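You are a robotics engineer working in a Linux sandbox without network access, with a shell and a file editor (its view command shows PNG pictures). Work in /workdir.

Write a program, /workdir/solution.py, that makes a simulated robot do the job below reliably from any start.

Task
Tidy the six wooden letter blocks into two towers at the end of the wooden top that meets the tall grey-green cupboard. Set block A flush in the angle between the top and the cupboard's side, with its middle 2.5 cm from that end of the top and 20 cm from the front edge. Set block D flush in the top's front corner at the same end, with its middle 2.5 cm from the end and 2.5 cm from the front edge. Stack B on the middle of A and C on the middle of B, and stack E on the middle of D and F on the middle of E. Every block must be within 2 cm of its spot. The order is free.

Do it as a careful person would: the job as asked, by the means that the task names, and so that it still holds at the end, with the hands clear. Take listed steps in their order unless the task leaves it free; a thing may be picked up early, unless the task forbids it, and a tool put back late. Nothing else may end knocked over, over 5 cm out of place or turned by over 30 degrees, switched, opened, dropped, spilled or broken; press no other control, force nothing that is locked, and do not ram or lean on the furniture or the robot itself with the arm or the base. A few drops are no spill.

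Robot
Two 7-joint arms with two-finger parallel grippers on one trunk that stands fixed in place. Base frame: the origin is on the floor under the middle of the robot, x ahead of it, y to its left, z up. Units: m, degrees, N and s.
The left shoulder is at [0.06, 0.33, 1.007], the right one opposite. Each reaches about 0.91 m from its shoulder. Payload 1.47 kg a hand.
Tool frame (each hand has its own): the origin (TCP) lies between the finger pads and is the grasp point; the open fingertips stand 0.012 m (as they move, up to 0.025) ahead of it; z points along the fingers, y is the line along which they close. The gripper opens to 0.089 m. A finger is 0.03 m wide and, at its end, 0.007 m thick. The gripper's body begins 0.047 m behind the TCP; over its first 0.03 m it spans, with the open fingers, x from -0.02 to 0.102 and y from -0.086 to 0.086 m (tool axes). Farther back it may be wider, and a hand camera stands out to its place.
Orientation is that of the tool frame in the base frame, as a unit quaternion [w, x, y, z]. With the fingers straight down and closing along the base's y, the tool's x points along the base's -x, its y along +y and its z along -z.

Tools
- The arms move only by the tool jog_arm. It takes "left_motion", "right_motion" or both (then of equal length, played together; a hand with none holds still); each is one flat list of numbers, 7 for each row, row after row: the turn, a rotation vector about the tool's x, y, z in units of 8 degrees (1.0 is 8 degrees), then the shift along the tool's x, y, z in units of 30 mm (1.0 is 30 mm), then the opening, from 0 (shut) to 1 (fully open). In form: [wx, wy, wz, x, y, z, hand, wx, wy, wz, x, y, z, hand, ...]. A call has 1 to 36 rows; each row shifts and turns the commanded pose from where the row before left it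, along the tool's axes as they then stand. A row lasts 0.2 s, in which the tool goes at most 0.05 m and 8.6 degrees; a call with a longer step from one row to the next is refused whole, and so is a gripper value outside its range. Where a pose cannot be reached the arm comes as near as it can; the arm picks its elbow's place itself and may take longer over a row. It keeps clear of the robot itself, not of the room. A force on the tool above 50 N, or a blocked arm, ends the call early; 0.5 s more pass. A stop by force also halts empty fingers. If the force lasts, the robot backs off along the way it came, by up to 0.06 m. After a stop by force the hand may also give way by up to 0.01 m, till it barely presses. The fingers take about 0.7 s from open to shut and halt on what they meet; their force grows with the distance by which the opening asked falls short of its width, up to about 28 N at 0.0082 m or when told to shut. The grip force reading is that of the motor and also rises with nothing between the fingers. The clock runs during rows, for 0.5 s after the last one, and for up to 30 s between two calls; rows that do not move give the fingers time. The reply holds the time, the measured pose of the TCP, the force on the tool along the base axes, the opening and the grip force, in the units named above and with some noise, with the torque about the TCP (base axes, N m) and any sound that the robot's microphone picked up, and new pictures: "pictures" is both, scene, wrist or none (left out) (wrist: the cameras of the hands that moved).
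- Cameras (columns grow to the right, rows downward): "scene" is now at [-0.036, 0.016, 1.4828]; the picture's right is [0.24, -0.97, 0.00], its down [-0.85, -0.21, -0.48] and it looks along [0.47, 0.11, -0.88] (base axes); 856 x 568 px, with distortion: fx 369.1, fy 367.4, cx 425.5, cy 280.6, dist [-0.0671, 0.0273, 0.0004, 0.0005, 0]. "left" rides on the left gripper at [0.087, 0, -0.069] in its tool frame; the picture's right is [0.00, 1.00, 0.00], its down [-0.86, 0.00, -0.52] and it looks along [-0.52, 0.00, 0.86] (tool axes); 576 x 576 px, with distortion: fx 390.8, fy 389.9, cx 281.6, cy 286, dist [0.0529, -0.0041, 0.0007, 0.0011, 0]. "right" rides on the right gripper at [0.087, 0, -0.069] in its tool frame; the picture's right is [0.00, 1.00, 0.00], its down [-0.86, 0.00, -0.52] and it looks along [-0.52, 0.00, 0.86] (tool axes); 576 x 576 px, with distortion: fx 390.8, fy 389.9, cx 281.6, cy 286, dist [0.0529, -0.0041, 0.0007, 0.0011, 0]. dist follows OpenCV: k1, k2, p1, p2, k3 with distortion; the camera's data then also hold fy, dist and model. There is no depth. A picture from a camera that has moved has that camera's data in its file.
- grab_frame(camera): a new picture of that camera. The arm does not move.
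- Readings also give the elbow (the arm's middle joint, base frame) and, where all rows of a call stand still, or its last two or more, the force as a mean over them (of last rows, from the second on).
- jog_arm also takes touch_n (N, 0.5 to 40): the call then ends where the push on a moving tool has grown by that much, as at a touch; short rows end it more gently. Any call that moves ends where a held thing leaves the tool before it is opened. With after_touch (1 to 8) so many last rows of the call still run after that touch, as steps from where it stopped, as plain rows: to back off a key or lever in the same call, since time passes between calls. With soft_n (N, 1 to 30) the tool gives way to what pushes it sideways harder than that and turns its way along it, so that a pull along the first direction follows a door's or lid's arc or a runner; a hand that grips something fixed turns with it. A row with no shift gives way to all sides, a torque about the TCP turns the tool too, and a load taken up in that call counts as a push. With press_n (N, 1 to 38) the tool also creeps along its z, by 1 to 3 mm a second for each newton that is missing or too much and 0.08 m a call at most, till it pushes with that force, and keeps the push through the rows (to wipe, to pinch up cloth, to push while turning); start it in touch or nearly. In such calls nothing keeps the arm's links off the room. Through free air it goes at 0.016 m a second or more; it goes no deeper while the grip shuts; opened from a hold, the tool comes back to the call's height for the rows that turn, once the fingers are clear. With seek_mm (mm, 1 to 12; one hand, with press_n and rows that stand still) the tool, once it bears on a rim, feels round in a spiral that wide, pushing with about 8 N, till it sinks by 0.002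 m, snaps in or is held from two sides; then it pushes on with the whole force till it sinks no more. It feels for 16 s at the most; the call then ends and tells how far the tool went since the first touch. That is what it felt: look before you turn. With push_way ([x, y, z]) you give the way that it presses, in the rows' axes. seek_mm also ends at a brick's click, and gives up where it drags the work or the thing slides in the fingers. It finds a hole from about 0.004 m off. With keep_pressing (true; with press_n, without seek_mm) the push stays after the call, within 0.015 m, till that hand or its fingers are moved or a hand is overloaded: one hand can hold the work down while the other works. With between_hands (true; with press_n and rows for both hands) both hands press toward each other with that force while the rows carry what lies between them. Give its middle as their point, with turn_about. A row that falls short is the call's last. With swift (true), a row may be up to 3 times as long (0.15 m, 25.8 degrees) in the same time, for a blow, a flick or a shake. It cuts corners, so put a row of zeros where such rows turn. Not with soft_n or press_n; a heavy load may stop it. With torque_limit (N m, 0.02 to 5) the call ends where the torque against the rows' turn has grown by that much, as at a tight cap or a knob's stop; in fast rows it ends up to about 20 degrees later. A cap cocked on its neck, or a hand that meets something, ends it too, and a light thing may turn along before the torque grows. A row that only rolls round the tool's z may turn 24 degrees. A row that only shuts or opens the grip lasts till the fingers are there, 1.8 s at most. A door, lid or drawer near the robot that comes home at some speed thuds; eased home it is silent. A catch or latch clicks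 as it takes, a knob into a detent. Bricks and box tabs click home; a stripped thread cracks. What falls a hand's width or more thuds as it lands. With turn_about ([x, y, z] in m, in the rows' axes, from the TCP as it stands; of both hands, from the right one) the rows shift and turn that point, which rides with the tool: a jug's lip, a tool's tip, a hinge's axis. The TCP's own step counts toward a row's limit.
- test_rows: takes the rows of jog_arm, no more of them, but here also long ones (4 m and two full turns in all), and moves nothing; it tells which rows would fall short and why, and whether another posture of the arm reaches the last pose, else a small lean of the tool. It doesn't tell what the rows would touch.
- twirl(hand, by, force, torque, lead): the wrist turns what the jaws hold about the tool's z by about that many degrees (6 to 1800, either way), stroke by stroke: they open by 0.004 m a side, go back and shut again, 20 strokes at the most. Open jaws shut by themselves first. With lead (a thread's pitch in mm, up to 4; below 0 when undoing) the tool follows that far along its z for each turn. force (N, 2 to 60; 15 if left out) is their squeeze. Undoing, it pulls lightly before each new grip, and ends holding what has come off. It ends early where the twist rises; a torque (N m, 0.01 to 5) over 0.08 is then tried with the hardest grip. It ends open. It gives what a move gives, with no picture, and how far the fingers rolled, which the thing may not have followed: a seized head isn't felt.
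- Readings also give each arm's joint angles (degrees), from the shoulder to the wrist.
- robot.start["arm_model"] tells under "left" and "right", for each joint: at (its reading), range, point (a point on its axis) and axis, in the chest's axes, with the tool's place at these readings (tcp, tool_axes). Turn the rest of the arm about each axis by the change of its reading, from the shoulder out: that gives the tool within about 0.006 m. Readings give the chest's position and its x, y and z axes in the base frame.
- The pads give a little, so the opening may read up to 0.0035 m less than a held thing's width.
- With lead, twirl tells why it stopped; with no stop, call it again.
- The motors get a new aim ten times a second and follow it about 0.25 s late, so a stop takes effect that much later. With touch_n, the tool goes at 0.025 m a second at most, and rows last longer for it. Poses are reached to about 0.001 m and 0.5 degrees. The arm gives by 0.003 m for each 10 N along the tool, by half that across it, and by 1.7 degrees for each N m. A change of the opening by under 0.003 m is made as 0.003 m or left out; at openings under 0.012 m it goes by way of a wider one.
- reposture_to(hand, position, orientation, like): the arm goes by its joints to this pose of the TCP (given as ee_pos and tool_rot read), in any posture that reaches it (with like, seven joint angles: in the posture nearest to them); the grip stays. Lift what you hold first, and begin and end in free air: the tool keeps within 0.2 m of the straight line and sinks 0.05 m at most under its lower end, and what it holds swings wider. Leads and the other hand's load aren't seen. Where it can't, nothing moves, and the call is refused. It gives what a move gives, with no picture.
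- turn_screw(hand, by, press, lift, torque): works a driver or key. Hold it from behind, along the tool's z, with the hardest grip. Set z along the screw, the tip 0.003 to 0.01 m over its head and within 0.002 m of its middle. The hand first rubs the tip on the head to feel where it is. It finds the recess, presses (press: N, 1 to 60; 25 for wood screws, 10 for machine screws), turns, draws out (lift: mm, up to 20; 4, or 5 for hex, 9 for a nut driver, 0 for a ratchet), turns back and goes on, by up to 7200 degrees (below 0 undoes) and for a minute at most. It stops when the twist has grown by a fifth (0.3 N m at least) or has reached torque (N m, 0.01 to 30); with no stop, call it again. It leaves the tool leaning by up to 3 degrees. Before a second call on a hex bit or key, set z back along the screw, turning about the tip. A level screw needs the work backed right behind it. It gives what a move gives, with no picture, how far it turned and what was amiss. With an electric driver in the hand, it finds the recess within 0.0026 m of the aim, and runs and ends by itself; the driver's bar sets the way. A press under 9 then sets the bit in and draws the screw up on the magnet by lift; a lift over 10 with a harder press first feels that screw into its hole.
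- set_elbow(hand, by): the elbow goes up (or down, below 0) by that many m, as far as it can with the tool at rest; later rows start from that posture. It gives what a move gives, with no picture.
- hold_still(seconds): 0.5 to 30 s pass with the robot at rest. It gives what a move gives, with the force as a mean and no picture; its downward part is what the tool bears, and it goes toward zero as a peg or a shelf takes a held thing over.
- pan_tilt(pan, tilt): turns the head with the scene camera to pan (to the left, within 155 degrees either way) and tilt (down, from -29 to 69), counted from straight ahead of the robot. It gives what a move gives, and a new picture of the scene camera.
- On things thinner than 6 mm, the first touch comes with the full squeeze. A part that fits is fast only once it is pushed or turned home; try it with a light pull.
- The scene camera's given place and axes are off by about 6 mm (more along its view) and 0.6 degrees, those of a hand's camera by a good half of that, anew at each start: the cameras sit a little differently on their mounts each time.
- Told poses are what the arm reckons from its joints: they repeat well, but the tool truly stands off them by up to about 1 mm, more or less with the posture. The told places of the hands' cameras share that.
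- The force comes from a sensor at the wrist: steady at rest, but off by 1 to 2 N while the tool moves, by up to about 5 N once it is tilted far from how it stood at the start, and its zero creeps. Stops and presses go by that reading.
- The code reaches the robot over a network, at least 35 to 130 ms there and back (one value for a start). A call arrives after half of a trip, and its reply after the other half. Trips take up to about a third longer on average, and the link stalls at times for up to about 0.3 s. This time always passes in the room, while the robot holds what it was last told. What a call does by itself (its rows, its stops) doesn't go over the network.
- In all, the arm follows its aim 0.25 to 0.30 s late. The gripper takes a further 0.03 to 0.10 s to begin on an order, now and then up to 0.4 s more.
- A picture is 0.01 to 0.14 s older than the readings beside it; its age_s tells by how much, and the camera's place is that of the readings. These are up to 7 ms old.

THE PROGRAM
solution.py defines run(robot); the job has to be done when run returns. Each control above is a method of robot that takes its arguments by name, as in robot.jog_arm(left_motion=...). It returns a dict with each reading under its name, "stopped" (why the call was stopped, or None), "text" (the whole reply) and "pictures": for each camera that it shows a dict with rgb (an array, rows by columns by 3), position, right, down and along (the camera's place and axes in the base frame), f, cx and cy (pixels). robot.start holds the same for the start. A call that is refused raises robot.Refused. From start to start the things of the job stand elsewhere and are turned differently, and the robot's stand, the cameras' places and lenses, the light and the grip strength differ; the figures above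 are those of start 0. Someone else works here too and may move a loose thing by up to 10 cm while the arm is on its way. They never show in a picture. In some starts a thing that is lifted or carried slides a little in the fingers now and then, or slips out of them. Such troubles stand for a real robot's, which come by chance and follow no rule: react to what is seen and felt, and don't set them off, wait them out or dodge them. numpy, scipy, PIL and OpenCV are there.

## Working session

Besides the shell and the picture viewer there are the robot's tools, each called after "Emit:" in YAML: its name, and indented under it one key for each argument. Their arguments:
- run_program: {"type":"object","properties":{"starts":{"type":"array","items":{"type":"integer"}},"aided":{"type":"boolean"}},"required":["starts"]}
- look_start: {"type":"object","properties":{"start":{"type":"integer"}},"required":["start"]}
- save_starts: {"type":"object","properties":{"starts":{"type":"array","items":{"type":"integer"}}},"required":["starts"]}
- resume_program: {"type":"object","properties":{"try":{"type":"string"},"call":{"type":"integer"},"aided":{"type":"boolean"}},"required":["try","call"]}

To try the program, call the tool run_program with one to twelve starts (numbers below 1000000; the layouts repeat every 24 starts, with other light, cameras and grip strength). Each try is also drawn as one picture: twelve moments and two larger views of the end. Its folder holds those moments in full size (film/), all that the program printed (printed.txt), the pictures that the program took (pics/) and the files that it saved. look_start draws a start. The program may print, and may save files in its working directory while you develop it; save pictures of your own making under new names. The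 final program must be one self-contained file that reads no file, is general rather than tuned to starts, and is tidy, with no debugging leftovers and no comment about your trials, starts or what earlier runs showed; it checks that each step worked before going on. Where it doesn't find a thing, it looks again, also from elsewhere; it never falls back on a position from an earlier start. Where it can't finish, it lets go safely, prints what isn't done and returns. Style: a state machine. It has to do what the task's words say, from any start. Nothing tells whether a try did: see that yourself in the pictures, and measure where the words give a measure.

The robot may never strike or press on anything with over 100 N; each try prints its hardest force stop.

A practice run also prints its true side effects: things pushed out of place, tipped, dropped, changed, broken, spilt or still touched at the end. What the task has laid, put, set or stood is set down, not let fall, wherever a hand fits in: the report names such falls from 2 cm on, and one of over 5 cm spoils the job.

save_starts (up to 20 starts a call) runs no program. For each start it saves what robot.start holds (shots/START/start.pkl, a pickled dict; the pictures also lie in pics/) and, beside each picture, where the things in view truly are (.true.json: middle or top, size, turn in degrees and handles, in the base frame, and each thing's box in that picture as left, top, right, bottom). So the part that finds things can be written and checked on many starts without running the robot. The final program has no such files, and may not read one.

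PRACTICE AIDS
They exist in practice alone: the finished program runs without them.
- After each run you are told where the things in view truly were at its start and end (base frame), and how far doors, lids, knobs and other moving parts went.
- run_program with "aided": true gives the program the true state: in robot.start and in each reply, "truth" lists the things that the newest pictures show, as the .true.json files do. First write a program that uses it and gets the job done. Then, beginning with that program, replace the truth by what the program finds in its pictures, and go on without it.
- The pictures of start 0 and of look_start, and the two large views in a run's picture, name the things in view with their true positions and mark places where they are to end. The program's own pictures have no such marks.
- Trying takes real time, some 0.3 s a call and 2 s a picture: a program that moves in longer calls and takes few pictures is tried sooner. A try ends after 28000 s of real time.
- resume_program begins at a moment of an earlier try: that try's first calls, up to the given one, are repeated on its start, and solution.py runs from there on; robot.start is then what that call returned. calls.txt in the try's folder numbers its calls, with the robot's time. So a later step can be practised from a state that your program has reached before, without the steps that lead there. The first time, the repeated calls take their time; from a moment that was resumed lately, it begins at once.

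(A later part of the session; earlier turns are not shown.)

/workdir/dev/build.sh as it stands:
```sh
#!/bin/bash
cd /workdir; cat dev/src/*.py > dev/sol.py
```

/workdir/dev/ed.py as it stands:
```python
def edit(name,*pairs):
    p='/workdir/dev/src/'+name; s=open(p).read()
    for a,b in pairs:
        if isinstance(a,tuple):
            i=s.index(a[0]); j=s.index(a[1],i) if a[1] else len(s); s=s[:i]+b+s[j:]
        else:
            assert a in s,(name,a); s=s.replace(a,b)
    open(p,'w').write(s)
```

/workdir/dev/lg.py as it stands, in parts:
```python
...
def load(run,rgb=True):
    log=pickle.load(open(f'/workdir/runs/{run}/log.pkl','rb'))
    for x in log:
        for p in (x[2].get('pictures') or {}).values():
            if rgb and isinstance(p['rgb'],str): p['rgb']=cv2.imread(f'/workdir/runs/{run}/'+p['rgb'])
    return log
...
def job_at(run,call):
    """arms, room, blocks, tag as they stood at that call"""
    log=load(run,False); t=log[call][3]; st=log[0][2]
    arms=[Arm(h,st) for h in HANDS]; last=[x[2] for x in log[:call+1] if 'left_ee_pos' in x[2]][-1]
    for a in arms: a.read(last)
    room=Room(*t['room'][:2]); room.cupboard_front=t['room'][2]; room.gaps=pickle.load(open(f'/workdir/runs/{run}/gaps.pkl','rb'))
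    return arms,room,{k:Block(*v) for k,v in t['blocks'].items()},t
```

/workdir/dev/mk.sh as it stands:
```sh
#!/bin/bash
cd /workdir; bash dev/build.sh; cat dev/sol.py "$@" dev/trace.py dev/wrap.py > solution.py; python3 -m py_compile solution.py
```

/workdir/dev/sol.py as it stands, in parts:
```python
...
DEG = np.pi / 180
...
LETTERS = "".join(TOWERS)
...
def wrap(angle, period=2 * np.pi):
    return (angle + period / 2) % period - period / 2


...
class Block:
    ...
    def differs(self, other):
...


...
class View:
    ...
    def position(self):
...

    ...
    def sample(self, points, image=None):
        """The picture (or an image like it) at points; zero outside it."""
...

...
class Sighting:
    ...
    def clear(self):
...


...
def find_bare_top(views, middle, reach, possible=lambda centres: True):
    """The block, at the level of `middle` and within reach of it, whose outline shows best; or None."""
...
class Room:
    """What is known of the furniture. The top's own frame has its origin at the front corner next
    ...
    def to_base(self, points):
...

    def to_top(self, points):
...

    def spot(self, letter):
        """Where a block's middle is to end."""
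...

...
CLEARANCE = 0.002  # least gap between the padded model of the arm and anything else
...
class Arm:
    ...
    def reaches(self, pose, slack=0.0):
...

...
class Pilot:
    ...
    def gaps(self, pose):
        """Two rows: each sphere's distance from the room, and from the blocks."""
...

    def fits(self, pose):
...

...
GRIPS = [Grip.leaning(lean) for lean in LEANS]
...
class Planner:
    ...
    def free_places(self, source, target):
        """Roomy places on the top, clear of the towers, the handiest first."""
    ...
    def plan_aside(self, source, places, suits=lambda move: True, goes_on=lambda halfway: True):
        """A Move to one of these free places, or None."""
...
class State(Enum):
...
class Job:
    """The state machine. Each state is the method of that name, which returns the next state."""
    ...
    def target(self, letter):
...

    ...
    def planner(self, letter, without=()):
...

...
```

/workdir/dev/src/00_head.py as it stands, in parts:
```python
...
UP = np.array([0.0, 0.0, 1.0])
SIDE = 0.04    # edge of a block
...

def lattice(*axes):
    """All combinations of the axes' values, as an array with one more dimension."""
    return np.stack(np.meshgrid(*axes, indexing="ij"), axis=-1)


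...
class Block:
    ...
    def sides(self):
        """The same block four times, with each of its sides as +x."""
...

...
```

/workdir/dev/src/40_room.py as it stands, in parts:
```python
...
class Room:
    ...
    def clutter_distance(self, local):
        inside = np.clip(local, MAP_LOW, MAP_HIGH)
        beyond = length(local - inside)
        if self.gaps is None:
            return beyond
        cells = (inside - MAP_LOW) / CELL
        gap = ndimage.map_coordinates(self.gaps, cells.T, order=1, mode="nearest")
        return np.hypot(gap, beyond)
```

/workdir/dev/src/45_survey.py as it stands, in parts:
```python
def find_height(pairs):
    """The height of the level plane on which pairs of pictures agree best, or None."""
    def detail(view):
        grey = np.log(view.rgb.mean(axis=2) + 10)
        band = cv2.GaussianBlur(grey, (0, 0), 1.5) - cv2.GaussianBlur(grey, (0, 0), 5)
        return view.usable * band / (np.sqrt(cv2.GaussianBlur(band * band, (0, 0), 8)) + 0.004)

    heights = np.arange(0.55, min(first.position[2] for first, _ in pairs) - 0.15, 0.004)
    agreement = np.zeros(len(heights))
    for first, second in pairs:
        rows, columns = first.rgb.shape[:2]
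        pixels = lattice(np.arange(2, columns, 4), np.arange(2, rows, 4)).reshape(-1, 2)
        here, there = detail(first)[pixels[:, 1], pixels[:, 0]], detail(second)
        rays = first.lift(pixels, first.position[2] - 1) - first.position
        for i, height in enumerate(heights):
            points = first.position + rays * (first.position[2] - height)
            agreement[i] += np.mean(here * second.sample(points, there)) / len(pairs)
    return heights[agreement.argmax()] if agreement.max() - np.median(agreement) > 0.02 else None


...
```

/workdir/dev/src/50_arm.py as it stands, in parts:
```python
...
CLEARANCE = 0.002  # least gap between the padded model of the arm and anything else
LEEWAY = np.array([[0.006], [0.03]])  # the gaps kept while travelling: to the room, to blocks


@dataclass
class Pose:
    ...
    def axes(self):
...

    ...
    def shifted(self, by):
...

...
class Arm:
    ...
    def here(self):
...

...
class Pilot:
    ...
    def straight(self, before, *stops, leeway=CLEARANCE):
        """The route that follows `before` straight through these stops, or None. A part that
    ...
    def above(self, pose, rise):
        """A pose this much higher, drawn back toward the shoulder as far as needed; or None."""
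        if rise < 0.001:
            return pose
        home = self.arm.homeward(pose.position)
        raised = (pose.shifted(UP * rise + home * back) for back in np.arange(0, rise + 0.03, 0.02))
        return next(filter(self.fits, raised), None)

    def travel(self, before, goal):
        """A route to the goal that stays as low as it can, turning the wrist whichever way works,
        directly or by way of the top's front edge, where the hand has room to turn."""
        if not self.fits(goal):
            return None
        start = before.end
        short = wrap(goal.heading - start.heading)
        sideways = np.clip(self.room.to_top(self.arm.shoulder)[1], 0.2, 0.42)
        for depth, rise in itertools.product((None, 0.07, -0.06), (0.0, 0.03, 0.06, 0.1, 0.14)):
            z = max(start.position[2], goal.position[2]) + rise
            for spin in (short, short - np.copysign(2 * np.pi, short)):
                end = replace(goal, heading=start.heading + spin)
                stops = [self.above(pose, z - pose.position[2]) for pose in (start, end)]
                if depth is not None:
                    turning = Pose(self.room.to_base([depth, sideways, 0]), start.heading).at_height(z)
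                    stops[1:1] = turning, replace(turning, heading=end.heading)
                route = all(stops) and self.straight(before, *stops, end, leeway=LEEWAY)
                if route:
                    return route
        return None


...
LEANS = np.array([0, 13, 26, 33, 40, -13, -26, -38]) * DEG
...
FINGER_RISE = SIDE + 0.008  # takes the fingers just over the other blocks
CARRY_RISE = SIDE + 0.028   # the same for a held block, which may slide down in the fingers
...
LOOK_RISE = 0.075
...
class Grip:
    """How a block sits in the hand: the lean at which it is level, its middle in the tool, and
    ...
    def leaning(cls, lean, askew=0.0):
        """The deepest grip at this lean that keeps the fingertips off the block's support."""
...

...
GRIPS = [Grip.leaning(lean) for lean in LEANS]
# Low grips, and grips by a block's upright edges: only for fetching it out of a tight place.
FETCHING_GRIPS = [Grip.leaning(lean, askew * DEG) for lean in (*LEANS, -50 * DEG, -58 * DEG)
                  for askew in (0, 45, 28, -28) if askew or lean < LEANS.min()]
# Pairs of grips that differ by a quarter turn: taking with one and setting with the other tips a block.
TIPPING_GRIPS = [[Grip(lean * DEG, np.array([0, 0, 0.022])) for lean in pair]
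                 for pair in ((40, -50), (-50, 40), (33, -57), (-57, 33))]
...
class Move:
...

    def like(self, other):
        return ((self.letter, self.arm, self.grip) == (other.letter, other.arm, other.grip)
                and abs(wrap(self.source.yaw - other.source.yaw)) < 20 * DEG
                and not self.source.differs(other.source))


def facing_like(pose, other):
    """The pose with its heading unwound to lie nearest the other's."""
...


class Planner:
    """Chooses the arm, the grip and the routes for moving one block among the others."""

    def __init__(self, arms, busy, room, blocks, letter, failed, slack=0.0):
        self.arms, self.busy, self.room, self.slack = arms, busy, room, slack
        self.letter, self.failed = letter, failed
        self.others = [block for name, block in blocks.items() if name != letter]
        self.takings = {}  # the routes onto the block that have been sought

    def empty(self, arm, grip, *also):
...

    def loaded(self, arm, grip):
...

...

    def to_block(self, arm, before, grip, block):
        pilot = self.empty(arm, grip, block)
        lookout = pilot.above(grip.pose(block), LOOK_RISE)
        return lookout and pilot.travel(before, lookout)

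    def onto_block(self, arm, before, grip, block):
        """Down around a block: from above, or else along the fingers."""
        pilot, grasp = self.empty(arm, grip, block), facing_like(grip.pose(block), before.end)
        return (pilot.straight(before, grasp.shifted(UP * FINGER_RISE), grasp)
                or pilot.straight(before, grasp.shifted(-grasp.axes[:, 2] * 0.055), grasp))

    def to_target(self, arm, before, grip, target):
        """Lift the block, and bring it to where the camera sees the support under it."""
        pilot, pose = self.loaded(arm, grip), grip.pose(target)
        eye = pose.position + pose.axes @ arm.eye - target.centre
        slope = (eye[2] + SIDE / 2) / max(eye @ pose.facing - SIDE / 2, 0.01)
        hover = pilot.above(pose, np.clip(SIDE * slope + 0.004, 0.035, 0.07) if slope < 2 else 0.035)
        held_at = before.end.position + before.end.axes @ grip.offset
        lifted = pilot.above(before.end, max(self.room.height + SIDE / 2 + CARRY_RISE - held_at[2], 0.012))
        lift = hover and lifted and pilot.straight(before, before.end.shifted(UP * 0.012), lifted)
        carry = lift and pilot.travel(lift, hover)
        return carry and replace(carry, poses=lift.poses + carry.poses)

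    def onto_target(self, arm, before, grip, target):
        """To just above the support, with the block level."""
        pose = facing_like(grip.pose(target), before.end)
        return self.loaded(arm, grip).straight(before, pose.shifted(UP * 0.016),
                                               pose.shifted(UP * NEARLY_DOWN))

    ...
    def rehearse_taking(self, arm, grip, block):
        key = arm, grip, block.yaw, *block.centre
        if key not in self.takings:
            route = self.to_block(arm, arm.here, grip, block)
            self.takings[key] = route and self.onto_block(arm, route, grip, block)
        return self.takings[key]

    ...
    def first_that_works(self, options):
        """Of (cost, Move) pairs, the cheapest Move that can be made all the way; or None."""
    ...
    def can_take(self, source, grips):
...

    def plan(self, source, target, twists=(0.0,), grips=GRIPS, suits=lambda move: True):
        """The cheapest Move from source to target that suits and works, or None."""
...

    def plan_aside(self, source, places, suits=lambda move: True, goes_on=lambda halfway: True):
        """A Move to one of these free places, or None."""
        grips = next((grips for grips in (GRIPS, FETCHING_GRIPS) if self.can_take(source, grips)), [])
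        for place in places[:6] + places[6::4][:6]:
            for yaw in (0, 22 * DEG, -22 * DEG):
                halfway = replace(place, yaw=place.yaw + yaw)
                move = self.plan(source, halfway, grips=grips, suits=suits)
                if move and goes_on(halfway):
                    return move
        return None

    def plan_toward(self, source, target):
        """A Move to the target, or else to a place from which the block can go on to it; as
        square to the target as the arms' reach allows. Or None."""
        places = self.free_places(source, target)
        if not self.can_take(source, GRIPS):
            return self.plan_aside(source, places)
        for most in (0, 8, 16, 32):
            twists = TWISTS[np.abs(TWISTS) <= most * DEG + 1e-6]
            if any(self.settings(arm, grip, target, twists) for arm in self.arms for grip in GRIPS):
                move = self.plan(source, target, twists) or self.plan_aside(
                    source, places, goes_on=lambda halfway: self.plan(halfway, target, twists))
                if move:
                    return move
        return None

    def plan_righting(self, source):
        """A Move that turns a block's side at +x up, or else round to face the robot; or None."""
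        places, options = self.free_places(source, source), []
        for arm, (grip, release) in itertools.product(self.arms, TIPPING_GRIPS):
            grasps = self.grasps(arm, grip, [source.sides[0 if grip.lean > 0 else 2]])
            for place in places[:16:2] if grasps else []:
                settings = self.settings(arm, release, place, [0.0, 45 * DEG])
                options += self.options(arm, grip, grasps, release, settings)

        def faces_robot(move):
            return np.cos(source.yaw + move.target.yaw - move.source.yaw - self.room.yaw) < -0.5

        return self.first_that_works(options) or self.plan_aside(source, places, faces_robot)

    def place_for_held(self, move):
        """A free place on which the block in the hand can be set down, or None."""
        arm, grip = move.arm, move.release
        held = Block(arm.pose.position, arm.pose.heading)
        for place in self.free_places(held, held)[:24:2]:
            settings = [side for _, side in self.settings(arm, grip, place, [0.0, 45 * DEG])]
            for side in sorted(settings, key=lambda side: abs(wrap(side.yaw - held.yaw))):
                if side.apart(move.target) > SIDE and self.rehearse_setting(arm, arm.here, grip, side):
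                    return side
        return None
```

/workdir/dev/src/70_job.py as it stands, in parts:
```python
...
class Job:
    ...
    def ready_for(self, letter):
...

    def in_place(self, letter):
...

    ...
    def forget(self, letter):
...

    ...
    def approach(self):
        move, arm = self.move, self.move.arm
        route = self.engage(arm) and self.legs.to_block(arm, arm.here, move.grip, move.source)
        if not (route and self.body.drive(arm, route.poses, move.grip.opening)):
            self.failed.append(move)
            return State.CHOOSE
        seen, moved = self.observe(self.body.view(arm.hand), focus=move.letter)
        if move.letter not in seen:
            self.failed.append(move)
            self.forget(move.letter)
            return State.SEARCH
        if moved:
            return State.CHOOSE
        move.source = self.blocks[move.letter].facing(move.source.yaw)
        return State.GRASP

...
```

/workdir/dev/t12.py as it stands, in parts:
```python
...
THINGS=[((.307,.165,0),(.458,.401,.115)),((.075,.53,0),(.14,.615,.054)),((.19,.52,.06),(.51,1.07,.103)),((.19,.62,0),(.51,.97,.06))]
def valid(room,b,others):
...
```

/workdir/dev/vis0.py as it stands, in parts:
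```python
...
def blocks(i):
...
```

```bash
cd /workdir; export OMP_NUM_THREADS=1; cat > dev/t17.py <<'E'
"""displaced blocks on the maps of real runs: python3 dev/t17.py N SEED run-prefixes…"""
import sys,time,os; sys.path.insert(0,'/workdir/dev')
from lg import *
from t12 import valid, THINGS
def fake(run,call=None):
    if call is None:
        log=load(run,False); call=next(i for i,x in enumerate(log) if x[3] and x[3]['state']=='approach')-1
        arms,room,B,t=job_at(run,call); t=log[call+1][3]
        B={k:Block(*v) for k,v in t['blocks'].items()}; g=room.gaps; room=Room(*t['room'][:2]); room.cupboard_front=t['room'][2]; room.gaps=g
    else: arms,room,B,t=job_at(run,call)
    J=Job.__new__(Job); J.arms=arms; J.busy=arms[0]; J.room=room; J.blocks=B; J.settled=set(); J.lying={}; J.failed=[]; J.tries=Counter()
    return J
def show(J,m): return m and '%s:%s l%d k%d o%d%s h%d>%d %s'%(m.letter,m.arm.hand[0],round(m.grip.lean/DEG),round(m.grip.askew/DEG),round(m.grip.offset[2]*1000),' TIP' if m.grip is not m.release else '',round(wrap(m.source.yaw)/DEG),round(wrap(m.target.yaw)/DEG),J.room.to_top(m.target.centre)[:2].round(2))
def risky(p): return p[0]>.235 or p[1]>.46
if __name__=='__main__':
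  N,seed=int(sys.argv[1]),int(sys.argv[2]); tot=Counter()
  for run in sorted(os.listdir('/workdir/runs')):
    if not run.startswith(tuple(sys.argv[3:])) or not os.path.exists(f'/workdir/runs/{run}/gaps.pkl'): continue
    J=fake(run); B=dict(J.blocks); room=J.room; rng=np.random.default_rng(seed+int(run.split('start')[1])); n=0; bad=[]; t=time.time(); worst=0
    while n<N:
        L=LETTERS[rng.integers(6)]; an=rng.uniform(0,2*np.pi); d=rng.uniform(.05,.1)
        b=Block(B[L].centre+[d*np.cos(an),d*np.sin(an),0],B[L].yaw+rng.uniform(-3,3)*DEG)
        BB={k:v for k,v in B.items() if k>L}
        if not valid(room,b,BB.values()): continue
        n+=1; tot['n']+=1
        if not risky(room.to_top(b.centre)): continue
        tot['risky']+=1
        J.blocks={**{k:Block(room.spot(k),room.yaw) for k in LETTERS if k<L},**BB,L:b}; J.settled={k for k in LETTERS if k<L}
        t0=time.time(); P=J.planner(L,without=BB); m=P.plan_aside(b,P.free_places(b,J.target(L))); worst=max(worst,time.time()-t0)
        if not m: tot['bad']+=1; bad.append((L,*room.to_top(b.centre)[:2].round(3).tolist(),round(wrap(b.yaw,np.pi/2)/DEG)))
        elif m.grip not in GRIPS: tot['fetch']+=1
    print(run,room.corner[:2].round(2),bad,round(time.time()-t),round(worst),flush=True)
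  print(dict(tot))
E
(python3 dev/t17.py 40 1 014 015 > /tmp/a.txt &  python3 dev/t17.py 40 1 016 > /tmp/b.txt; wait); cat /tmp/a.txt /tmp/b.txt
```

```text
014_start17 [ 0.5  -0.22] [('A', 0.211, 0.517, -2)] 2 0
014_start3 [ 0.56 -0.27] [('A', 0.162, 0.537, -2)] 1 0
014_start5 [ 0.41 -0.17] [] 1 0
015_start10 [ 0.41 -0.22] [] 2 1
015_start11 [ 0.41 -0.22] [] 6 2
015_start12 [ 0.36 -0.17] [('B', 0.282, 0.244, -1), ('B', 0.28, 0.234, 1), ('A', 0.228, 0.538, -2), ('A', 0.229, 0.512, 1)] 10 2
015_start13 [ 0.36 -0.17] [('E', 0.28, 0.375, 1), ('A', 0.271, 0.496, 2)] 6 3
015_start14 [ 0.36 -0.17] [] 1 1
015_start7 [ 0.41 -0.22] [] 2 1
015_start8 [ 0.46 -0.27] [] 1 0
015_start9 [ 0.41 -0.17] [('A', 0.237, 0.538, 0), ('A', 0.272, 0.501, -1), ('A', 0.202, 0.551, -2), ('A', 0.255, 0.52, -1)] 5 1
{'n': 440, 'risky': 132, 'fetch': 16, 'bad': 12}
016_start15 [ 0.36 -0.22] [('A', 0.3, 0.489, -1), ('A', 0.197, 0.544, 3), ('A', 0.262, 0.527, 2), ('A', 0.203, 0.521, 1), ('D', 0.071, 0.509, -2)] 10 3
016_start16 [ 0.36 -0.22] [('E', 0.28, 0.342, 1)] 5 3
016_start18 [ 0.41 -0.22] [] 2 0
016_start21 [ 0.41 -0.12] [('A', 0.23, 0.524, 0)] 6 3
016_start22 [ 0.41 -0.22] [('E', 0.281, 0.319, 2)] 4 3
016_start23 [ 0.51 -0.22] [] 1 0
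016_start26 [ 0.45 -0.27] [('E', 0.274, 0.315, 8), ('B', 0.272, 0.217, 37)] 7 4
016_start28 [ 0.36 -0.17] [('A', 0.241, 0.515, -7), ('A', 0.22, 0.547, -9)] 3 1
{'n': 320, 'risky': 107, 'bad': 12, 'fetch': 9}
```

```bash
cd /workdir; export OMP_NUM_THREADS=1; cp -r dev/src /tmp/src_before; python3 - <<'E'
import sys; sys.path.insert(0,'dev')
from ed import edit
edit('50_arm.py',
('''        for depth, rise in itertools.product((None, 0.07, -0.06), (0.0, 0.03, 0.06, 0.1, 0.14)):
            z = max(start.position[2], goal.position[2]) + rise
''','''        low, high = sorted([start.position[2], goal.position[2]])
        for depth, z in itertools.product((None, 0.07, -0.06), (*high + DETOUR_RISES, low)):
'''),
('''LEEWAY = np.array([[0.006], [0.03]])  # the gaps kept while travelling: to the room, to blocks
''','''LEEWAY = np.array([[0.006], [0.03]])  # the gaps kept while travelling: to the room, to blocks
DETOUR_RISES = np.array([0.0, 0.03, 0.06, 0.1, 0.14])
'''),
('''# Low grips, and grips by a block's upright edges: only for fetching it out of a tight place.
FETCHING_GRIPS = [Grip.leaning(lean, askew * DEG) for lean in (*LEANS, -50 * DEG, -58 * DEG)
                  for askew in (0, 45, 28, -28) if askew or lean < LEANS.min()]
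''','''# Only for fetching a block out of a tight place: grips by its upright edges, and low fingertip grips.
FETCHING_GRIPS = [Grip.leaning(lean, askew * DEG) for lean in LEANS for askew in (45, 28, -28)]
FETCHING_GRIPS += [Grip(lean * DEG, np.array([0, 0, depth]), askew * DEG)
                   for lean, depth in ((40, 0.027), (-38, 0.027), (-50, 0.016), (-50, 0.027), (-58, 0.027), (-66, 0.027))
                   for askew in (0, 14, -14, 28, -28, 45)]
'''),
(('''    def to_block(self, arm, before, grip, block):''','''    def to_target(self'''),'''    def to_block(self, arm, before, grip, block):
        """To a place over the block from which the camera sees it and the fingers can go around it."""
        pilot, grasp = self.empty(arm, grip, block), grip.pose(block)
        for entry in filter(pilot.fits, entries(grasp)):
            lookout = pilot.above(entry, LOOK_RISE - (entry.position - grasp.position)[2])
            route = lookout and pilot.travel(before, lookout)
            if route and self.onto_block(arm, route, grip, block):
                return route
        return None

    def onto_block(self, arm, before, grip, block):
        pilot, grasp = self.empty(arm, grip, block), facing_like(grip.pose(block), before.end)
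        return first(pilot.straight(before, entry, grasp) for entry in entries(grasp))

    def lift(self, arm, before, grip):
        """Take the block up to carrying height, first drawing it out from under anything over it."""
        pilot, pose = self.loaded(arm, grip), before.end
        rise = self.room.height + SIDE / 2 + CARRY_RISE - (pose.position + pose.axes @ grip.offset)[2]
        loose = pose.shifted(UP * 0.008)
        for back in (0, 0.03, 0.06):
            out = loose.shifted(pose.facing * np.copysign(back, pose.lean))
            lifted = pilot.above(out, max(rise - 0.008, 0.004))
            route = lifted and pilot.straight(before, loose, out, lifted)
            if route:
                return route
        return None

'''),
('''        held_at = before.end.position + before.end.axes @ grip.offset
        lifted = pilot.above(before.end, max(self.room.height + SIDE / 2 + CARRY_RISE - held_at[2], 0.012))
        lift = hover and lifted and pilot.straight(before, before.end.shifted(UP * 0.012), lifted)
''','''        lift = hover and self.lift(arm, before, grip)
'''),
('''class Planner:''','''def entries(grasp):
    """The poses from which open fingers go straight to a grasp: from above, or along the fingers."""
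    return grasp.shifted(UP * FINGER_RISE), grasp.shifted(-grasp.axes[:, 2] * 0.055)


class Planner:'''),
('''        return next(filter(self.fits, raised), None)''','''        return first(filter(self.fits, raised))'''),
('''    def like(self, other):''','''    def turns(self, block):
        """Where this move leaves a block that stands at its source."""
        return Block(self.target.centre, block.yaw + self.target.yaw - self.source.yaw)

    def like(self, other):'''),
('''goes_on=lambda halfway: True):''','''goes_on=lambda move: True):'''),
('''                halfway = replace(place, yaw=place.yaw + yaw)
                move = self.plan(source, halfway, grips=grips, suits=suits)
                if move and goes_on(halfway):''','''                move = self.plan(source, replace(place, yaw=place.yaw + yaw), grips=grips, suits=suits)
                if move and goes_on(move):'''),
('''goes_on=lambda halfway: self.plan(halfway, target, twists))''','''goes_on=lambda move: self.plan(move.target, target, twists))'''),
(('''    def plan_righting(self, source):''','''    def place_for_held'''),'''    def plan_tipping(self, source):
        """A Move that turns a block's side at +x up, or None."""
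        places, options = self.free_places(source, source), []
        for arm, (grip, release) in itertools.product(self.arms, TIPPING_GRIPS):
            grasps = self.grasps(arm, grip, [source.sides[0 if grip.lean > 0 else 2]])
            for place in places[:16:2] if grasps else []:
                settings = self.settings(arm, release, place, [0.0, 45 * DEG])
                options += self.options(arm, grip, grasps, release, settings)
        return self.first_that_works(options)

    def plan_righting(self, source):
        """A Move that turns a block's side at +x up, or else takes it to where that can be done; or None."""
        return self.plan_tipping(source) or self.plan_aside(
            source, self.free_places(source, source),
            suits=lambda move: np.cos(move.turns(source).yaw - self.room.yaw) < -0.5,
            goes_on=lambda move: self.plan_tipping(move.turns(source)))

'''))
edit('00_head.py',('''def lattice(*axes):''','''def first(things):
    """The first of these that is not None, or None."""
    return next(filter(None, things), None)


def lattice(*axes):'''))
E
grep -n "first\b" dev/src/*.py | grep -v '"""' | cut -c1-170; grep -n "next(" dev/src/*.py | cut -c1-170
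```

```text
dev/src/00_head.py:3:The robot first measures the top, the cupboard, the blocks and the things around them, and
dev/src/00_head.py:62:def first(things):
dev/src/20_letters.py:52:# For the first search, on every other point: even or sloping light, then each reading's patterns.
dev/src/45_survey.py:8:    heights = np.arange(0.55, min(first.position[2] for first, _ in pairs) - 0.15, 0.004)
dev/src/45_survey.py:10:    for first, second in pairs:
dev/src/45_survey.py:11:        rows, columns = first.rgb.shape[:2]
dev/src/45_survey.py:13:        here, there = detail(first)[pixels[:, 1], pixels[:, 0]], detail(second)
dev/src/45_survey.py:14:        rays = first.lift(pixels, first.position[2] - 1) - first.position
dev/src/45_survey.py:16:            points = first.position + rays * (first.position[2] - height)
dev/src/50_arm.py:213:        return first(filter(self.fits, raised))
dev/src/50_arm.py:345:        return first(pilot.straight(before, entry, grasp) for entry in entries(grasp))
dev/src/00_head.py:64:    return next(filter(None, things), None)
dev/src/30_bare.py:80:        return next((yaw for yaw, turns in lettered.items() if turns == 2), None)
dev/src/30_bare.py:84:    return next(iter(lettered), min(found, key=lambda side: side[1])[0])
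dev/src/40_room.py:28:        tower = next(tower for tower in TOWERS if letter in tower)
dev/src/50_arm.py:478:        grips = next((grips for grips in (GRIPS, FETCHING_GRIPS) if self.can_take(source, grips)), [])
dev/src/70_job.py:142:        return next(filter(None, (find_bare_top(views, *area, possible) for area in areas)), None)
dev/src/70_job.py:274:        letter = next((name for name in wanted if self.ready_for(name) and not self.in_place(name)), None)
dev/src/70_job.py:453:            letter = next((letter for letter in tower[::-1] if self.in_place(letter)), None)
```

```bash
cd /workdir; export OMP_NUM_THREADS=1; python3 - <<'E'
import sys; sys.path.insert(0,'dev')
from ed import edit
edit('45_survey.py',
('min(first.position[2] for first, _ in pairs)','min(before.position[2] for before, _ in pairs)'),
('for first, second in pairs:','for before, after in pairs:'),
('rows, columns = first.rgb','rows, columns = before.rgb'),
('detail(first)[pixels[:, 1], pixels[:, 0]], detail(second)','detail(before)[pixels[:, 1], pixels[:, 0]], detail(after)'),
('first.lift(pixels, first.position[2] - 1) - first.position','before.lift(pixels, before.position[2] - 1) - before.position'),
('first.position + rays * (first.position[2] - height)','before.position + rays * (before.position[2] - height)'),
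('second.sample(points, there)','after.sample(points, there)'))
edit('50_arm.py',
('''            self.takings[key] = route and self.onto_block(arm, route, grip, block)
''','''            route = route and self.onto_block(arm, route, grip, block)
            self.takings[key] = route if route and self.lift(arm, route, grip) else None
'''),
('''next((grips for grips in (GRIPS, FETCHING_GRIPS) if self.can_take(source, grips)), [])''','''first(grips for grips in (GRIPS, FETCHING_GRIPS) if self.can_take(source, grips)) or []'''))
edit('70_job.py',
('''next(filter(None, (find_bare_top(views, *area, possible) for area in areas)), None)''','''first(find_bare_top(views, *area, possible) for area in areas)'''),
('''next((name for name in wanted if self.ready_for(name) and not self.in_place(name)), None)''','''first(name for name in wanted if self.ready_for(name) and not self.in_place(name))'''),
('''next((letter for letter in tower[::-1] if self.in_place(letter)), None)''','''first(filter(self.in_place, tower[::-1]))'''),
('''        if move.letter not in seen:
            self.failed.append(move)
            self.forget(move.letter)
''','''        # A block that a search has just found where it was lost is only hidden from here.
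        hidden = move.letter in self.last_seen and not self.last_seen[move.letter].differs(move.source)
        if move.letter not in self.blocks or not (move.letter in seen or hidden):
            self.forget(move.letter)
'''))
E
bash dev/build.sh; (python3 dev/t17.py 40 1 014 015 > /tmp/a.txt &  python3 dev/t17.py 40 1 016 > /tmp/b.txt; wait); cat /tmp/a.txt /tmp/b.txt | grep -v '\[\]'
```

```text
014_start3 [ 0.56 -0.27] [('A', 0.162, 0.537, -2)] 2 0
015_start10 [ 0.41 -0.22] [('B', 0.285, 0.252, 0)] 4 4
015_start12 [ 0.36 -0.17] [('B', 0.282, 0.244, -1), ('B', 0.28, 0.234, 1), ('A', 0.228, 0.538, -2)] 23 7
015_start13 [ 0.36 -0.17] [('E', 0.28, 0.375, 1), ('A', 0.271, 0.496, 2)] 8 4
015_start9 [ 0.41 -0.17] [('A', 0.237, 0.538, 0), ('A', 0.202, 0.551, -2), ('A', 0.255, 0.52, -1)] 6 1
{'n': 440, 'risky': 132, 'fetch': 16, 'bad': 10}
016_start15 [ 0.36 -0.22] [('A', 0.3, 0.489, -1), ('A', 0.262, 0.527, 2), ('D', 0.071, 0.509, -2)] 20 14
016_start16 [ 0.36 -0.22] [('E', 0.28, 0.342, 1)] 8 7
016_start21 [ 0.41 -0.12] [('A', 0.23, 0.524, 0)] 7 4
016_start22 [ 0.41 -0.22] [('E', 0.281, 0.319, 2)] 8 6
016_start26 [ 0.45 -0.27] [('B', 0.272, 0.217, 37)] 6 4
016_start28 [ 0.36 -0.17] [('A', 0.241, 0.515, -7), ('A', 0.22, 0.547, -9)] 14 9
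{'n': 320, 'risky': 107, 'bad': 9, 'fetch': 10}
```

```bash
cd /workdir; export OMP_NUM_THREADS=1; cat > dev/t18.py <<'E'
import sys; sys.path.insert(0,'/workdir/dev')
from t17 import *
CASES=[('014_start3',.162,.537,-2),('015_start10',.285,.252,0),('015_start12',.282,.244,-1),('015_start12',.228,.538,-2),('015_start13',.28,.375,1),('015_start13',.271,.496,2),('015_start9',.237,.538,0),('015_start9',.202,.551,-2),('015_start9',.255,.52,-1),('016_start15',.3,.489,-1),('016_start15',.262,.527,2),('016_start15',.071,.509,-2),('016_start16',.28,.342,1),('016_start21',.23,.524,0),('016_start21',.21,.548,-1),('016_start22',.281,.319,2),('016_start26',.272,.217,37),('016_start28',.241,.515,-7),('016_start28',.22,.547,-9)]
if __name__=='__main__':
  for run,x,y,a in CASES:
    J=fake(run); room=J.room; b=Block(room.to_base([x,y,.02]),a*DEG); J.blocks={'A':b}; P=J.planner('A'); res=[]
    for g in GRIPS+FETCHING_GRIPS:
        for s in b.sides:
            pose=g.pose(s); arms=[a for a in J.arms if a.reaches(pose)]
            if not arms: continue
            pl=P.empty(arms[0],g); G=pl.gaps(pose)[0]; i=G.argmin()
            st=''
            if G[i]>CLEARANCE:
                for arm in arms:
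                    ent=[pl.fits(e) for e in entries(pose)]
                    r=P.to_block(arm,arm.here,g,s); r=r and P.onto_block(arm,r,g,s)
                    st+=' %s:e%d%d t%d l%d'%(arm.hand[0],*ent,bool(r),bool(r and P.lift(arm,r,g)))
            res.append((G[i],'l%d k%d o%d h%d %dmm s%d%s'%(round(g.lean/DEG),round(g.askew/DEG),round(g.offset[2]*1000),round(wrap(s.yaw)/DEG),round(G[i]*1000),i%(len(G)//2),st)))
    res.sort(reverse=True); print(run,x,y,'n',sum(r[0]>CLEARANCE for r in res),' | '.join(r[1] for r in res[:3]))
E
python3 dev/t18.py
```

```text
014_start3 0.162 0.537 n 0 l-50 k0 o27 h88 -3mm s4 | l-50 k0 o16 h88 -4mm s9 | l40 k0 o27 h-92 -4mm s0
015_start10 0.285 0.252 n 21 l-50 k-28 o27 h0 14mm s0 l:e11 t1 l0 r:e11 t1 l0 | l-50 k-14 o27 h0 13mm s0 l:e11 t1 l0 r:e11 t1 l0 | l-58 k-28 o27 h0 12mm s0 l:e11 t1 l0 r:e11 t1 l0
015_start12 0.282 0.244 n 15 l-58 k0 o27 h-1 11mm s0 l:e11 t0 l0 r:e11 t1 l0 | l-50 k0 o27 h-1 9mm s4 l:e11 t1 l0 r:e11 t1 l0 | l-66 k0 o27 h-1 9mm s20 l:e11 t0 l0 r:e11 t1 l0
015_start12 0.228 0.538 n 10 l-66 k-28 o27 h88 9mm s20 l:e01 t0 l0 r:e01 t1 l0 | l-66 k-14 o27 h88 8mm s4 l:e01 t0 l0 r:e01 t0 l0 | l-50 k-28 o27 h88 6mm s22 l:e01 t0 l0 r:e01 t1 l0
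015_start13 0.28 0.375 n 30 l40 k-14 o27 h-179 16mm s0 l:e11 t1 l0 r:e11 t0 l0 | l-50 k-28 o27 h1 14mm s0 l:e11 t1 l0 | l-50 k-14 o27 h1 13mm s0 l:e11 t1 l0 r:e11 t1 l0
015_start13 0.271 0.496 n 13 l40 k-28 o20 h-88 11mm s7 l:e01 t1 l0 | l-58 k45 o27 h2 11mm s9 l:e01 t1 l0 r:e01 t1 l0 | l40 k-28 o27 h-88 11mm s6 l:e01 t1 l0 r:e01 t1 l0
015_start9 0.237 0.538 n 6 l-50 k45 o27 h0 7mm s22 l:e01 t1 l0 | l-66 k-28 o27 h90 7mm s4 l:e01 t1 l0 r:e01 t0 l0 | l-58 k-28 o27 h90 3mm s22 l:e01 t1 l0
015_start9 0.202 0.551 n 5 l-66 k-14 o27 h88 8mm s9 l:e01 t1 l0 r:e01 t0 l0 | l-58 k-14 o27 h88 5mm s10 l:e01 t1 l0 | l-66 k0 o27 h88 3mm s9 l:e01 t1 l0
015_start9 0.255 0.52 n 7 l-66 k-28 o27 h89 9mm s20 l:e01 t1 l0 r:e01 t0 l0 | l-58 k-28 o27 h89 8mm s22 l:e01 t1 l0 | l-66 k45 o27 h-1 8mm s4 l:e01 t1 l0 r:e01 t1 l0
016_start15 0.3 0.489 n 2 l40 k-28 o20 h-91 2mm s13 l:e00 t0 l0 r:e00 t0 l0 | l-38 k-28 o19 h89 2mm s13 l:e00 t0 l0 r:e00 t0 l0 | l-38 k-28 o27 h89 1mm s13
016_start15 0.262 0.527 n 6 l-66 k45 o27 h2 9mm s20 l:e01 t1 l0 r:e01 t0 l0 | l-66 k-28 o27 h92 6mm s4 l:e01 t1 l0 r:e01 t0 l0 | l-58 k45 o27 h2 6mm s22 l:e01 t1 l0 r:e01 t0 l0
016_start15 0.071 0.509 n 75 l-38 k45 o27 h-2 18mm s0 l:e11 t1 l0 r:e11 t1 l0 | l40 k45 o27 h178 18mm s4 l:e11 t1 l0 r:e11 t1 l0 | l-38 k-28 o27 h88 18mm s0 l:e11 t1 l0 r:e11 t1 l0
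016_start16 0.28 0.342 n 34 l-50 k0 o27 h1 13mm s4 l:e11 t1 l0 r:e11 t0 l0 | l-50 k14 o27 h1 12mm s4 l:e11 t1 l0 r:e11 t0 l0 | l-58 k14 o27 h1 11mm s0 l:e11 t1 l0 r:e11 t0 l0
016_start21 0.23 0.524 n 23 l-58 k-28 o27 h90 12mm s0 l:e11 t1 l1 | l40 k-28 o27 h-90 10mm s20 l:e11 t1 l1 | l-58 k-14 o27 h90 10mm s4 l:e01 t1 l1
016_start21 0.21 0.548 n 10 l-66 k-14 o27 h89 6mm s9 l:e01 t1 l0 | l-38 k28 o27 h-1 5mm s13 l:e01 t0 l0 | l-38 k45 o27 h-1 4mm s13 l:e01 t1 l0
016_start22 0.281 0.319 n 28 l40 k14 o27 h-178 16mm s4 l:e11 t1 l0 r:e11 t1 l0 | l-50 k28 o27 h2 14mm s0 l:e11 t1 l0 r:e11 t1 l0 | l-50 k14 o27 h2 13mm s0 l:e11 t1 l0 r:e11 t1 l0
016_start26 0.272 0.217 n 30 l40 k-28 o27 h-143 17mm s4 l:e11 t1 l0 r:e11 t1 l0 | l-50 k45 o27 h-53 15mm s0 l:e11 t1 l0 r:e11 t1 l0 | l-50 k-28 o27 h37 14mm s0 l:e11 t1 l0 r:e11 t1 l0
016_start28 0.241 0.515 n 25 l-58 k-28 o27 h83 12mm s0 l:e01 t1 l0 r:e01 t1 l0 | l40 k-28 o27 h-97 11mm s12 l:e01 t1 l0 r:e01 t0 l0 | l-50 k-14 o27 h83 11mm s4 l:e01 t1 l0 r:e01 t0 l0
016_start28 0.22 0.547 n 5 l-66 k-14 o27 h81 6mm s4 l:e01 t1 l0 r:e01 t0 l0 | l-38 k28 o27 h-9 5mm s20 l:e01 t1 l0 | l40 k45 o27 h171 3mm s20 l:e01 t1 l0
```

```bash
cd /workdir; export OMP_NUM_THREADS=1; python3 - <<'E'
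import sys; sys.path.insert(0,'dev')
from ed import edit
edit('40_room.py',('return np.hypot(gap, beyond)','return np.hypot(np.maximum(gap, 0), beyond) + np.minimum(gap, 0)'))
edit('50_arm.py',
('''        loose = pose.shifted(UP * 0.008)
        for back in (0, 0.03, 0.06):
            out = loose.shifted(pose.facing * np.copysign(back, pose.lean))
            lifted = pilot.above(out, max(rise - 0.008, 0.004))
            route = lifted and pilot.straight(before, loose, out, lifted)
''','''        for up, back in ((0.012, 0), (0.008, 0.03), (0.004, 0.03), (0.004, 0.06)):
            out = pose.shifted(UP * up + pose.facing * np.copysign(back, pose.lean))
            lifted = pilot.above(out, rise - up)
            route = lifted and pilot.straight(before, out, lifted)
'''))
E
bash dev/build.sh; python3 dev/t18.py | cut -c1-210
```

```text
014_start3 0.162 0.537 n 0 l-50 k0 o27 h88 -3mm s4 | l-50 k0 o16 h88 -4mm s9 | l-66 k-14 o27 h88 -4mm s4
015_start10 0.285 0.252 n 21 l-50 k-28 o27 h0 14mm s0 l:e11 t1 l1 r:e11 t1 l1 | l-50 k-14 o27 h0 13mm s0 l:e11 t1 l1 r:e11 t1 l1 | l-58 k-28 o27 h0 12mm s0 l:e11 t1 l1 r:e11 t1 l1
015_start12 0.282 0.244 n 15 l-58 k0 o27 h-1 11mm s0 l:e11 t0 l0 r:e11 t1 l1 | l-50 k0 o27 h-1 9mm s4 l:e11 t1 l1 r:e11 t1 l1 | l-66 k0 o27 h-1 9mm s20 l:e11 t0 l0 r:e11 t1 l1
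015_start12 0.228 0.538 n 9 l-66 k-28 o27 h88 9mm s20 l:e01 t0 l0 r:e01 t1 l1 | l-66 k-14 o27 h88 8mm s4 l:e01 t0 l0 r:e01 t0 l0 | l-58 k-14 o27 h88 5mm s5 l:e01 t0 l0 r:e01 t0 l0
015_start13 0.28 0.375 n 30 l40 k-14 o27 h-179 16mm s0 l:e11 t1 l1 r:e11 t0 l0 | l-50 k-28 o27 h1 14mm s0 l:e11 t1 l1 | l-50 k-14 o27 h1 13mm s0 l:e11 t1 l1 r:e11 t1 l1
015_start13 0.271 0.496 n 12 l40 k-28 o20 h-88 11mm s7 l:e01 t1 l1 | l-58 k45 o27 h2 11mm s9 l:e01 t1 l1 r:e01 t1 l1 | l40 k-28 o27 h-88 11mm s6 l:e01 t1 l1 r:e01 t1 l1
015_start9 0.237 0.538 n 3 l-66 k-28 o27 h90 7mm s4 l:e01 t1 l1 r:e01 t0 l0 | l-58 k-28 o27 h90 3mm s22 l:e01 t1 l1 | l-66 k-14 o27 h90 2mm s4 l:e01 t1 l1
015_start9 0.202 0.551 n 5 l-66 k-14 o27 h88 8mm s9 l:e01 t1 l1 r:e01 t0 l0 | l-58 k-14 o27 h88 5mm s10 l:e01 t1 l1 | l-66 k0 o27 h88 3mm s9 l:e01 t1 l1
015_start9 0.255 0.52 n 7 l-66 k-28 o27 h89 9mm s20 l:e01 t1 l1 r:e01 t0 l0 | l-58 k-28 o27 h89 8mm s22 l:e01 t1 l1 | l-66 k45 o27 h-1 8mm s4 l:e01 t1 l1 r:e01 t1 l1
016_start15 0.3 0.489 n 1 l40 k-28 o20 h-91 2mm s13 l:e00 t0 l0 r:e00 t0 l0 | l-38 k-28 o27 h89 1mm s13 | l40 k-28 o27 h-91 0mm s13
016_start15 0.262 0.527 n 6 l-66 k45 o27 h2 9mm s20 l:e01 t1 l1 r:e01 t0 l0 | l-66 k-28 o27 h92 6mm s4 l:e01 t1 l1 r:e01 t0 l0 | l-58 k45 o27 h2 6mm s22 l:e01 t1 l1 r:e01 t0 l0
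016_start15 0.071 0.509 n 75 l-38 k45 o27 h-2 18mm s0 l:e11 t1 l1 r:e11 t1 l1 | l40 k45 o27 h178 18mm s4 l:e11 t1 l1 r:e11 t1 l1 | l-38 k-28 o27 h88 18mm s0 l:e11 t1 l1 r:e11 t1 l1
016_start16 0.28 0.342 n 34 l-50 k0 o27 h1 13mm s4 l:e11 t1 l1 r:e11 t0 l0 | l-50 k14 o27 h1 12mm s4 l:e11 t1 l1 r:e11 t0 l0 | l-58 k14 o27 h1 11mm s0 l:e11 t1 l1 r:e11 t0 l0
016_start21 0.23 0.524 n 21 l-58 k-28 o27 h90 12mm s0 l:e11 t1 l1 | l40 k-28 o27 h-90 10mm s20 l:e11 t1 l1 | l-58 k-14 o27 h90 10mm s4 l:e01 t1 l1
016_start21 0.21 0.548 n 9 l-66 k-14 o27 h89 6mm s9 l:e01 t1 l1 | l-66 k-28 o27 h89 3mm s12 l:e01 t1 l1 | l-38 k45 o27 h-1 3mm s22 l:e01 t1 l1
016_start22 0.281 0.319 n 28 l40 k14 o27 h-178 16mm s4 l:e11 t1 l1 r:e11 t1 l1 | l-50 k28 o27 h2 14mm s0 l:e11 t1 l1 r:e11 t1 l1 | l-50 k14 o27 h2 13mm s0 l:e11 t1 l1 r:e11 t1 l1
016_start26 0.272 0.217 n 30 l40 k-28 o27 h-143 17mm s4 l:e11 t1 l1 r:e11 t1 l1 | l-50 k45 o27 h-53 15mm s0 l:e11 t1 l1 r:e11 t1 l1 | l-50 k-28 o27 h37 14mm s0 l:e11 t1 l1 r:e11 t1 l1
016_start28 0.241 0.515 n 24 l-58 k-28 o27 h83 12mm s0 l:e01 t1 l1 r:e01 t1 l1 | l40 k-28 o27 h-97 11mm s12 l:e01 t1 l1 r:e01 t0 l0 | l-50 k-14 o27 h83 11mm s4 l:e01 t1 l1 r:e01 t0 l0
016_start28 0.22 0.547 n 4 l-66 k-14 o27 h81 6mm s4 l:e01 t1 l1 r:e01 t0 l0 | l40 k45 o27 h171 3mm s20 l:e01 t1 l1 | l-58 k-14 o27 h81 3mm s22 l:e01 t1 l1 r:e01 t0 l0
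```

```bash
cd /workdir; export OMP_NUM_THREADS=1; cat > dev/x_fetch.py <<'E'

# ---- practice-only experiment: try the fetching grips on free blocks
_todo = [g for g in FETCHING_GRIPS[24:] if g.askew >= 0]
def _c(self):
    if self.move and self.move.letter in self.blocks:
        b, t = self.blocks[self.move.letter], self.move.target
        print('     off', ((b.centre - t.centre)[:2] * 1000).round(), round(wrap(b.yaw - t.yaw, np.pi / 2) / DEG), 'widths', [round(x[2][self.move.arm.hand + '_grip_width'] * 1000) for x in LOG.log[-11:] if 'left_ee_pos' in x[2]])
    if any(l not in self.blocks for l in LETTERS if l not in self.left): return State.SEARCH
    self.tumbled.clear()
    while _todo:
        g = _todo.pop(0)
        for L in sorted(self.blocks, key=lambda L: self.tries[L]):
            P, b = self.planner(L), self.blocks[L]
            P.arms = [self.busy]
            self.move = first(P.plan(b, p, grips=[g]) for p in P.free_places(b, b)[:3])
            if self.move:
                self.tries[L] += 1
                print('o%d' % round(g.offset[2] * 1000), end=' ')
                return State.APPROACH
        print('none', round(g.lean / DEG), round(g.askew / DEG))
    return State.FINISH
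Job.choose = _c
E
bash dev/mk.sh dev/x_fetch.py
```

```text
(no output)
```

Emit:
run_program:
  starts: [0]
  aided: true

```text
start 0: the program ran to its end; ended at 550 s after 272 calls; force stops 0; side effects: none; picture: runs/017_start0/film.png
truly, at the start (base frame, m): letter block middle [0.55, 0.247, 0.87], turned 90.0 degrees; letter block middle [0.55, 0.067, 0.87], turned 90.0 degrees; letter block middle [0.429, 0.074, 0.87], turned -12.0 degrees; letter block middle [0.43, 0.247, 0.87], turned 90.0 degrees; letter block middle [0.542, 0.138, 0.87], turned 111.0 degrees; letter block middle [0.428, 0.159, 0.87], turned -123.0 degrees; used nappy middle [0.46, 0.4, 0.877]; linen cupboard door middle [0.488, -0.434, 1.07], turned to 0.0 degrees (shut 0.0, open 100.0); wipes warmer lid middle [0.739, 0.11, 0.959], turned to -0.0 degrees (shut 0.0, open 105.0); baby scale tare button middle [0.544, 0.53, 0.877], slid to -0.0 (shut 0.0, open 0.002); wipes warmer power button middle [0.661, 0.18, 0.87], slid to -0.0 (shut 0.0, open 0.002); fresh nappy middle [0.45, 0.58, 0.861]; wipes warmer middle [0.737, 0.11, 0.901], turned -90.0 degrees
truly, at the end (base frame, m): letter block middle [0.547, 0.256, 0.87], turned 89.0 degrees; letter block middle [0.554, -0.012, 0.87], turned 106.0 degrees; letter block middle [0.43, 0.047, 0.87], turned 12.0 degrees; letter block middle [0.431, 0.258, 0.87], turned 105.0 degrees; letter block middle [0.554, 0.141, 0.87], turned -151.0 degrees; letter block middle [0.424, 0.166, 0.87], turned -90.0 degrees; used nappy middle [0.46, 0.4, 0.877]; linen cupboard door middle [0.488, -0.434, 1.07], turned to 0.0 degrees (shut 0.0, open 100.0); baby scale tare button middle [0.544, 0.53, 0.877],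 slid to -0.0 (shut 0.0, open 0.002); fresh nappy middle [0.45, 0.58, 0.861]; wipes warmer power button middle [0.661, 0.18, 0.87], slid to -0.0 (shut 0.0, open 0.002); wipes warmer lid middle [0.739, 0.11, 0.959], turned to -0.0 degrees (shut 0.0, open 105.0); wipes warmer middle [0.737, 0.11, 0.901], turned -90.0 degrees
truly, parts that move: linen cupboard door turns from 0 (shut) to 100 (open) degrees: 0 at the start, 0 to 0 on the way, 0 at the end; wipes warmer lid turns from 0 (shut) to 105 (open) degrees: -0 at the start, -0 to -0 on the way, -0 at the end; baby scale tare button slides from 0 (shut) to 2 (open) mm: -0 at the start, -0 to -0 on the way, -0 at the end; wipes warmer power button slides from 0 (shut) to 2 (open) mm: -0 at the start, -0 to -0 on the way, -0 at the end; bath thermometer power button slides from 0 (shut) to 2 (open) mm: -0 at the start, -0 to -0 on the way, -0 at the end; cleaning cupboard door turns from 0 (shut) to 100 (open) degrees: 0 at the start, 0 to 0 on the way, 0 at the end
1. -1.] 0 widths [60, 60, 40, 40, 40, 40, 60, 60]
o27 88 A:l l-38k14 h0>0 [0.546 0.257 0.87 ]
     off [ 4. -0.] 14 widths [60, 60, 40, 40, 40, 40, 60, 60]
o27 98 F:l l-38k28 h-91>-90 [0.426 0.167 0.87 ]
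     off [ 4. -7.] 28 widths [66, 66, 40, 40, 40, 40, 66, 66]
o27 108 D:l l-38k45 h104>90 [0.426 0.257 0.87 ]
     off [ 1. -0.] 0 widths [69, 69, 56, 56, 56, 56, 68, 68]
o16 118 C:l l-50 h25>0 [0.426 0.047 0.87 ]
     off [-0. -0.] 0 widths [60, 60, 40, 40, 40, 40, 60, 60]
o16 128 E:l l-50k14 h0>0 [0.546 0.137 0.87 ]
     off [ 1. -1.] 14 widths [60, 60, 40, 40, 40, 40, 61, 61]
o16 138 A:l l-50k28 h14>0 [0.546 0.257 0.87 ]
     off [1. 0.] 0 widths [66, 66, 54, 54, 54, 54, 66, 66]
o16 148 B:l l-50k45 h-91>-90 [0.546 0.017 0.87 ]
     off [1. 0.] 0 widths [70, 70, 56, 56, 56, 56, 68, 68]
o27 158 F:l l-50 h-62>0 [0.426 0.167 0.87 ]
     off [ 0. -0.] 0 widths [60, 60, 40, 40, 40, 40, 60, 60]
o27 168 D:l l-50k14 h0>0 [0.426 0.257 0.87 ]
     off [6. 1.] 15 widths [60, 60, 40, 40, 40, 40, 60, 60]
o27 178 E:l l-50k28 h-76>0 [0.546 0.137 0.87 ]
     off [10.  5.] 29 widths [66, 66, 40, 40, 40, 40, 66, 66]
o27 188 A:l l-50k45 h0>0 [0.546 0.257 0.87 ]
     off [ 2. -1.] -1 widths [69, 69, 56, 56, 56, 56, 68, 68]
o27 198 C:l l-58 h0>0 [0.426 0.047 0.87 ]
     off [-0. -1.] 0 widths [60, 60, 40, 40, 40, 40, 60, 60]
o27 208 B:l l-58k14 h0>0 [0.546 0.017 0.87 ]
     off [6. 1.] 14 widths [60, 60, 40, 40, 40, 40, 61, 61]
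o27 218 F:l l-58k28 h0>0 [0.426 0.167 0.87 ]
     off [10.  3.] 22 widths [66, 66, 41, 41, 41, 41, 66, 66]
o27 228 C:l l-58k45 h0>0 [0.426 0.047 0.87 ]
     off [-0. -0.] 0 widths [69, 69, 56, 56, 56, 56, 68, 68]
o27 238 F:l l-66 h22>0 [0.426 0.167 0.87 ]
     off [-0. -1.] 0 widths [60, 60, 40, 40, 40, 40, 60, 60]
o27 248 C:l l-66k14 h-1>0 [0.426 0.047 0.87 ]
     off [ 5. -0.] 13 widths [60, 60, 40, 40, 40, 40, 60, 60]
o27 258 B:l l-66k28 h14>0 [ 0.546 -0.013  0.87 ]
     off [10.  1.] 16 widths [66, 66, 43, 43, 43, 43, 66, 66]
o27 268 D:l l-66k45 h-75>-90 [0.426 0.257 0.87 ]
272 grasp>CHOOSE
     off [ 6. -0.] 15 widths [43, 43, 43, 43, 66, 66, 69, 69]
272 choose>FINISH
Not done: block A, because the block under it is not in place.
Not done: block B, because the block under it is not in place.
Not done: block C, because the block under it is not in place.
Not done: block D, because the block under it is not in place.
Not done: block E, because the block under it is not in place.
Not done: block F, because the block under it is not in place.
cpu 81
```

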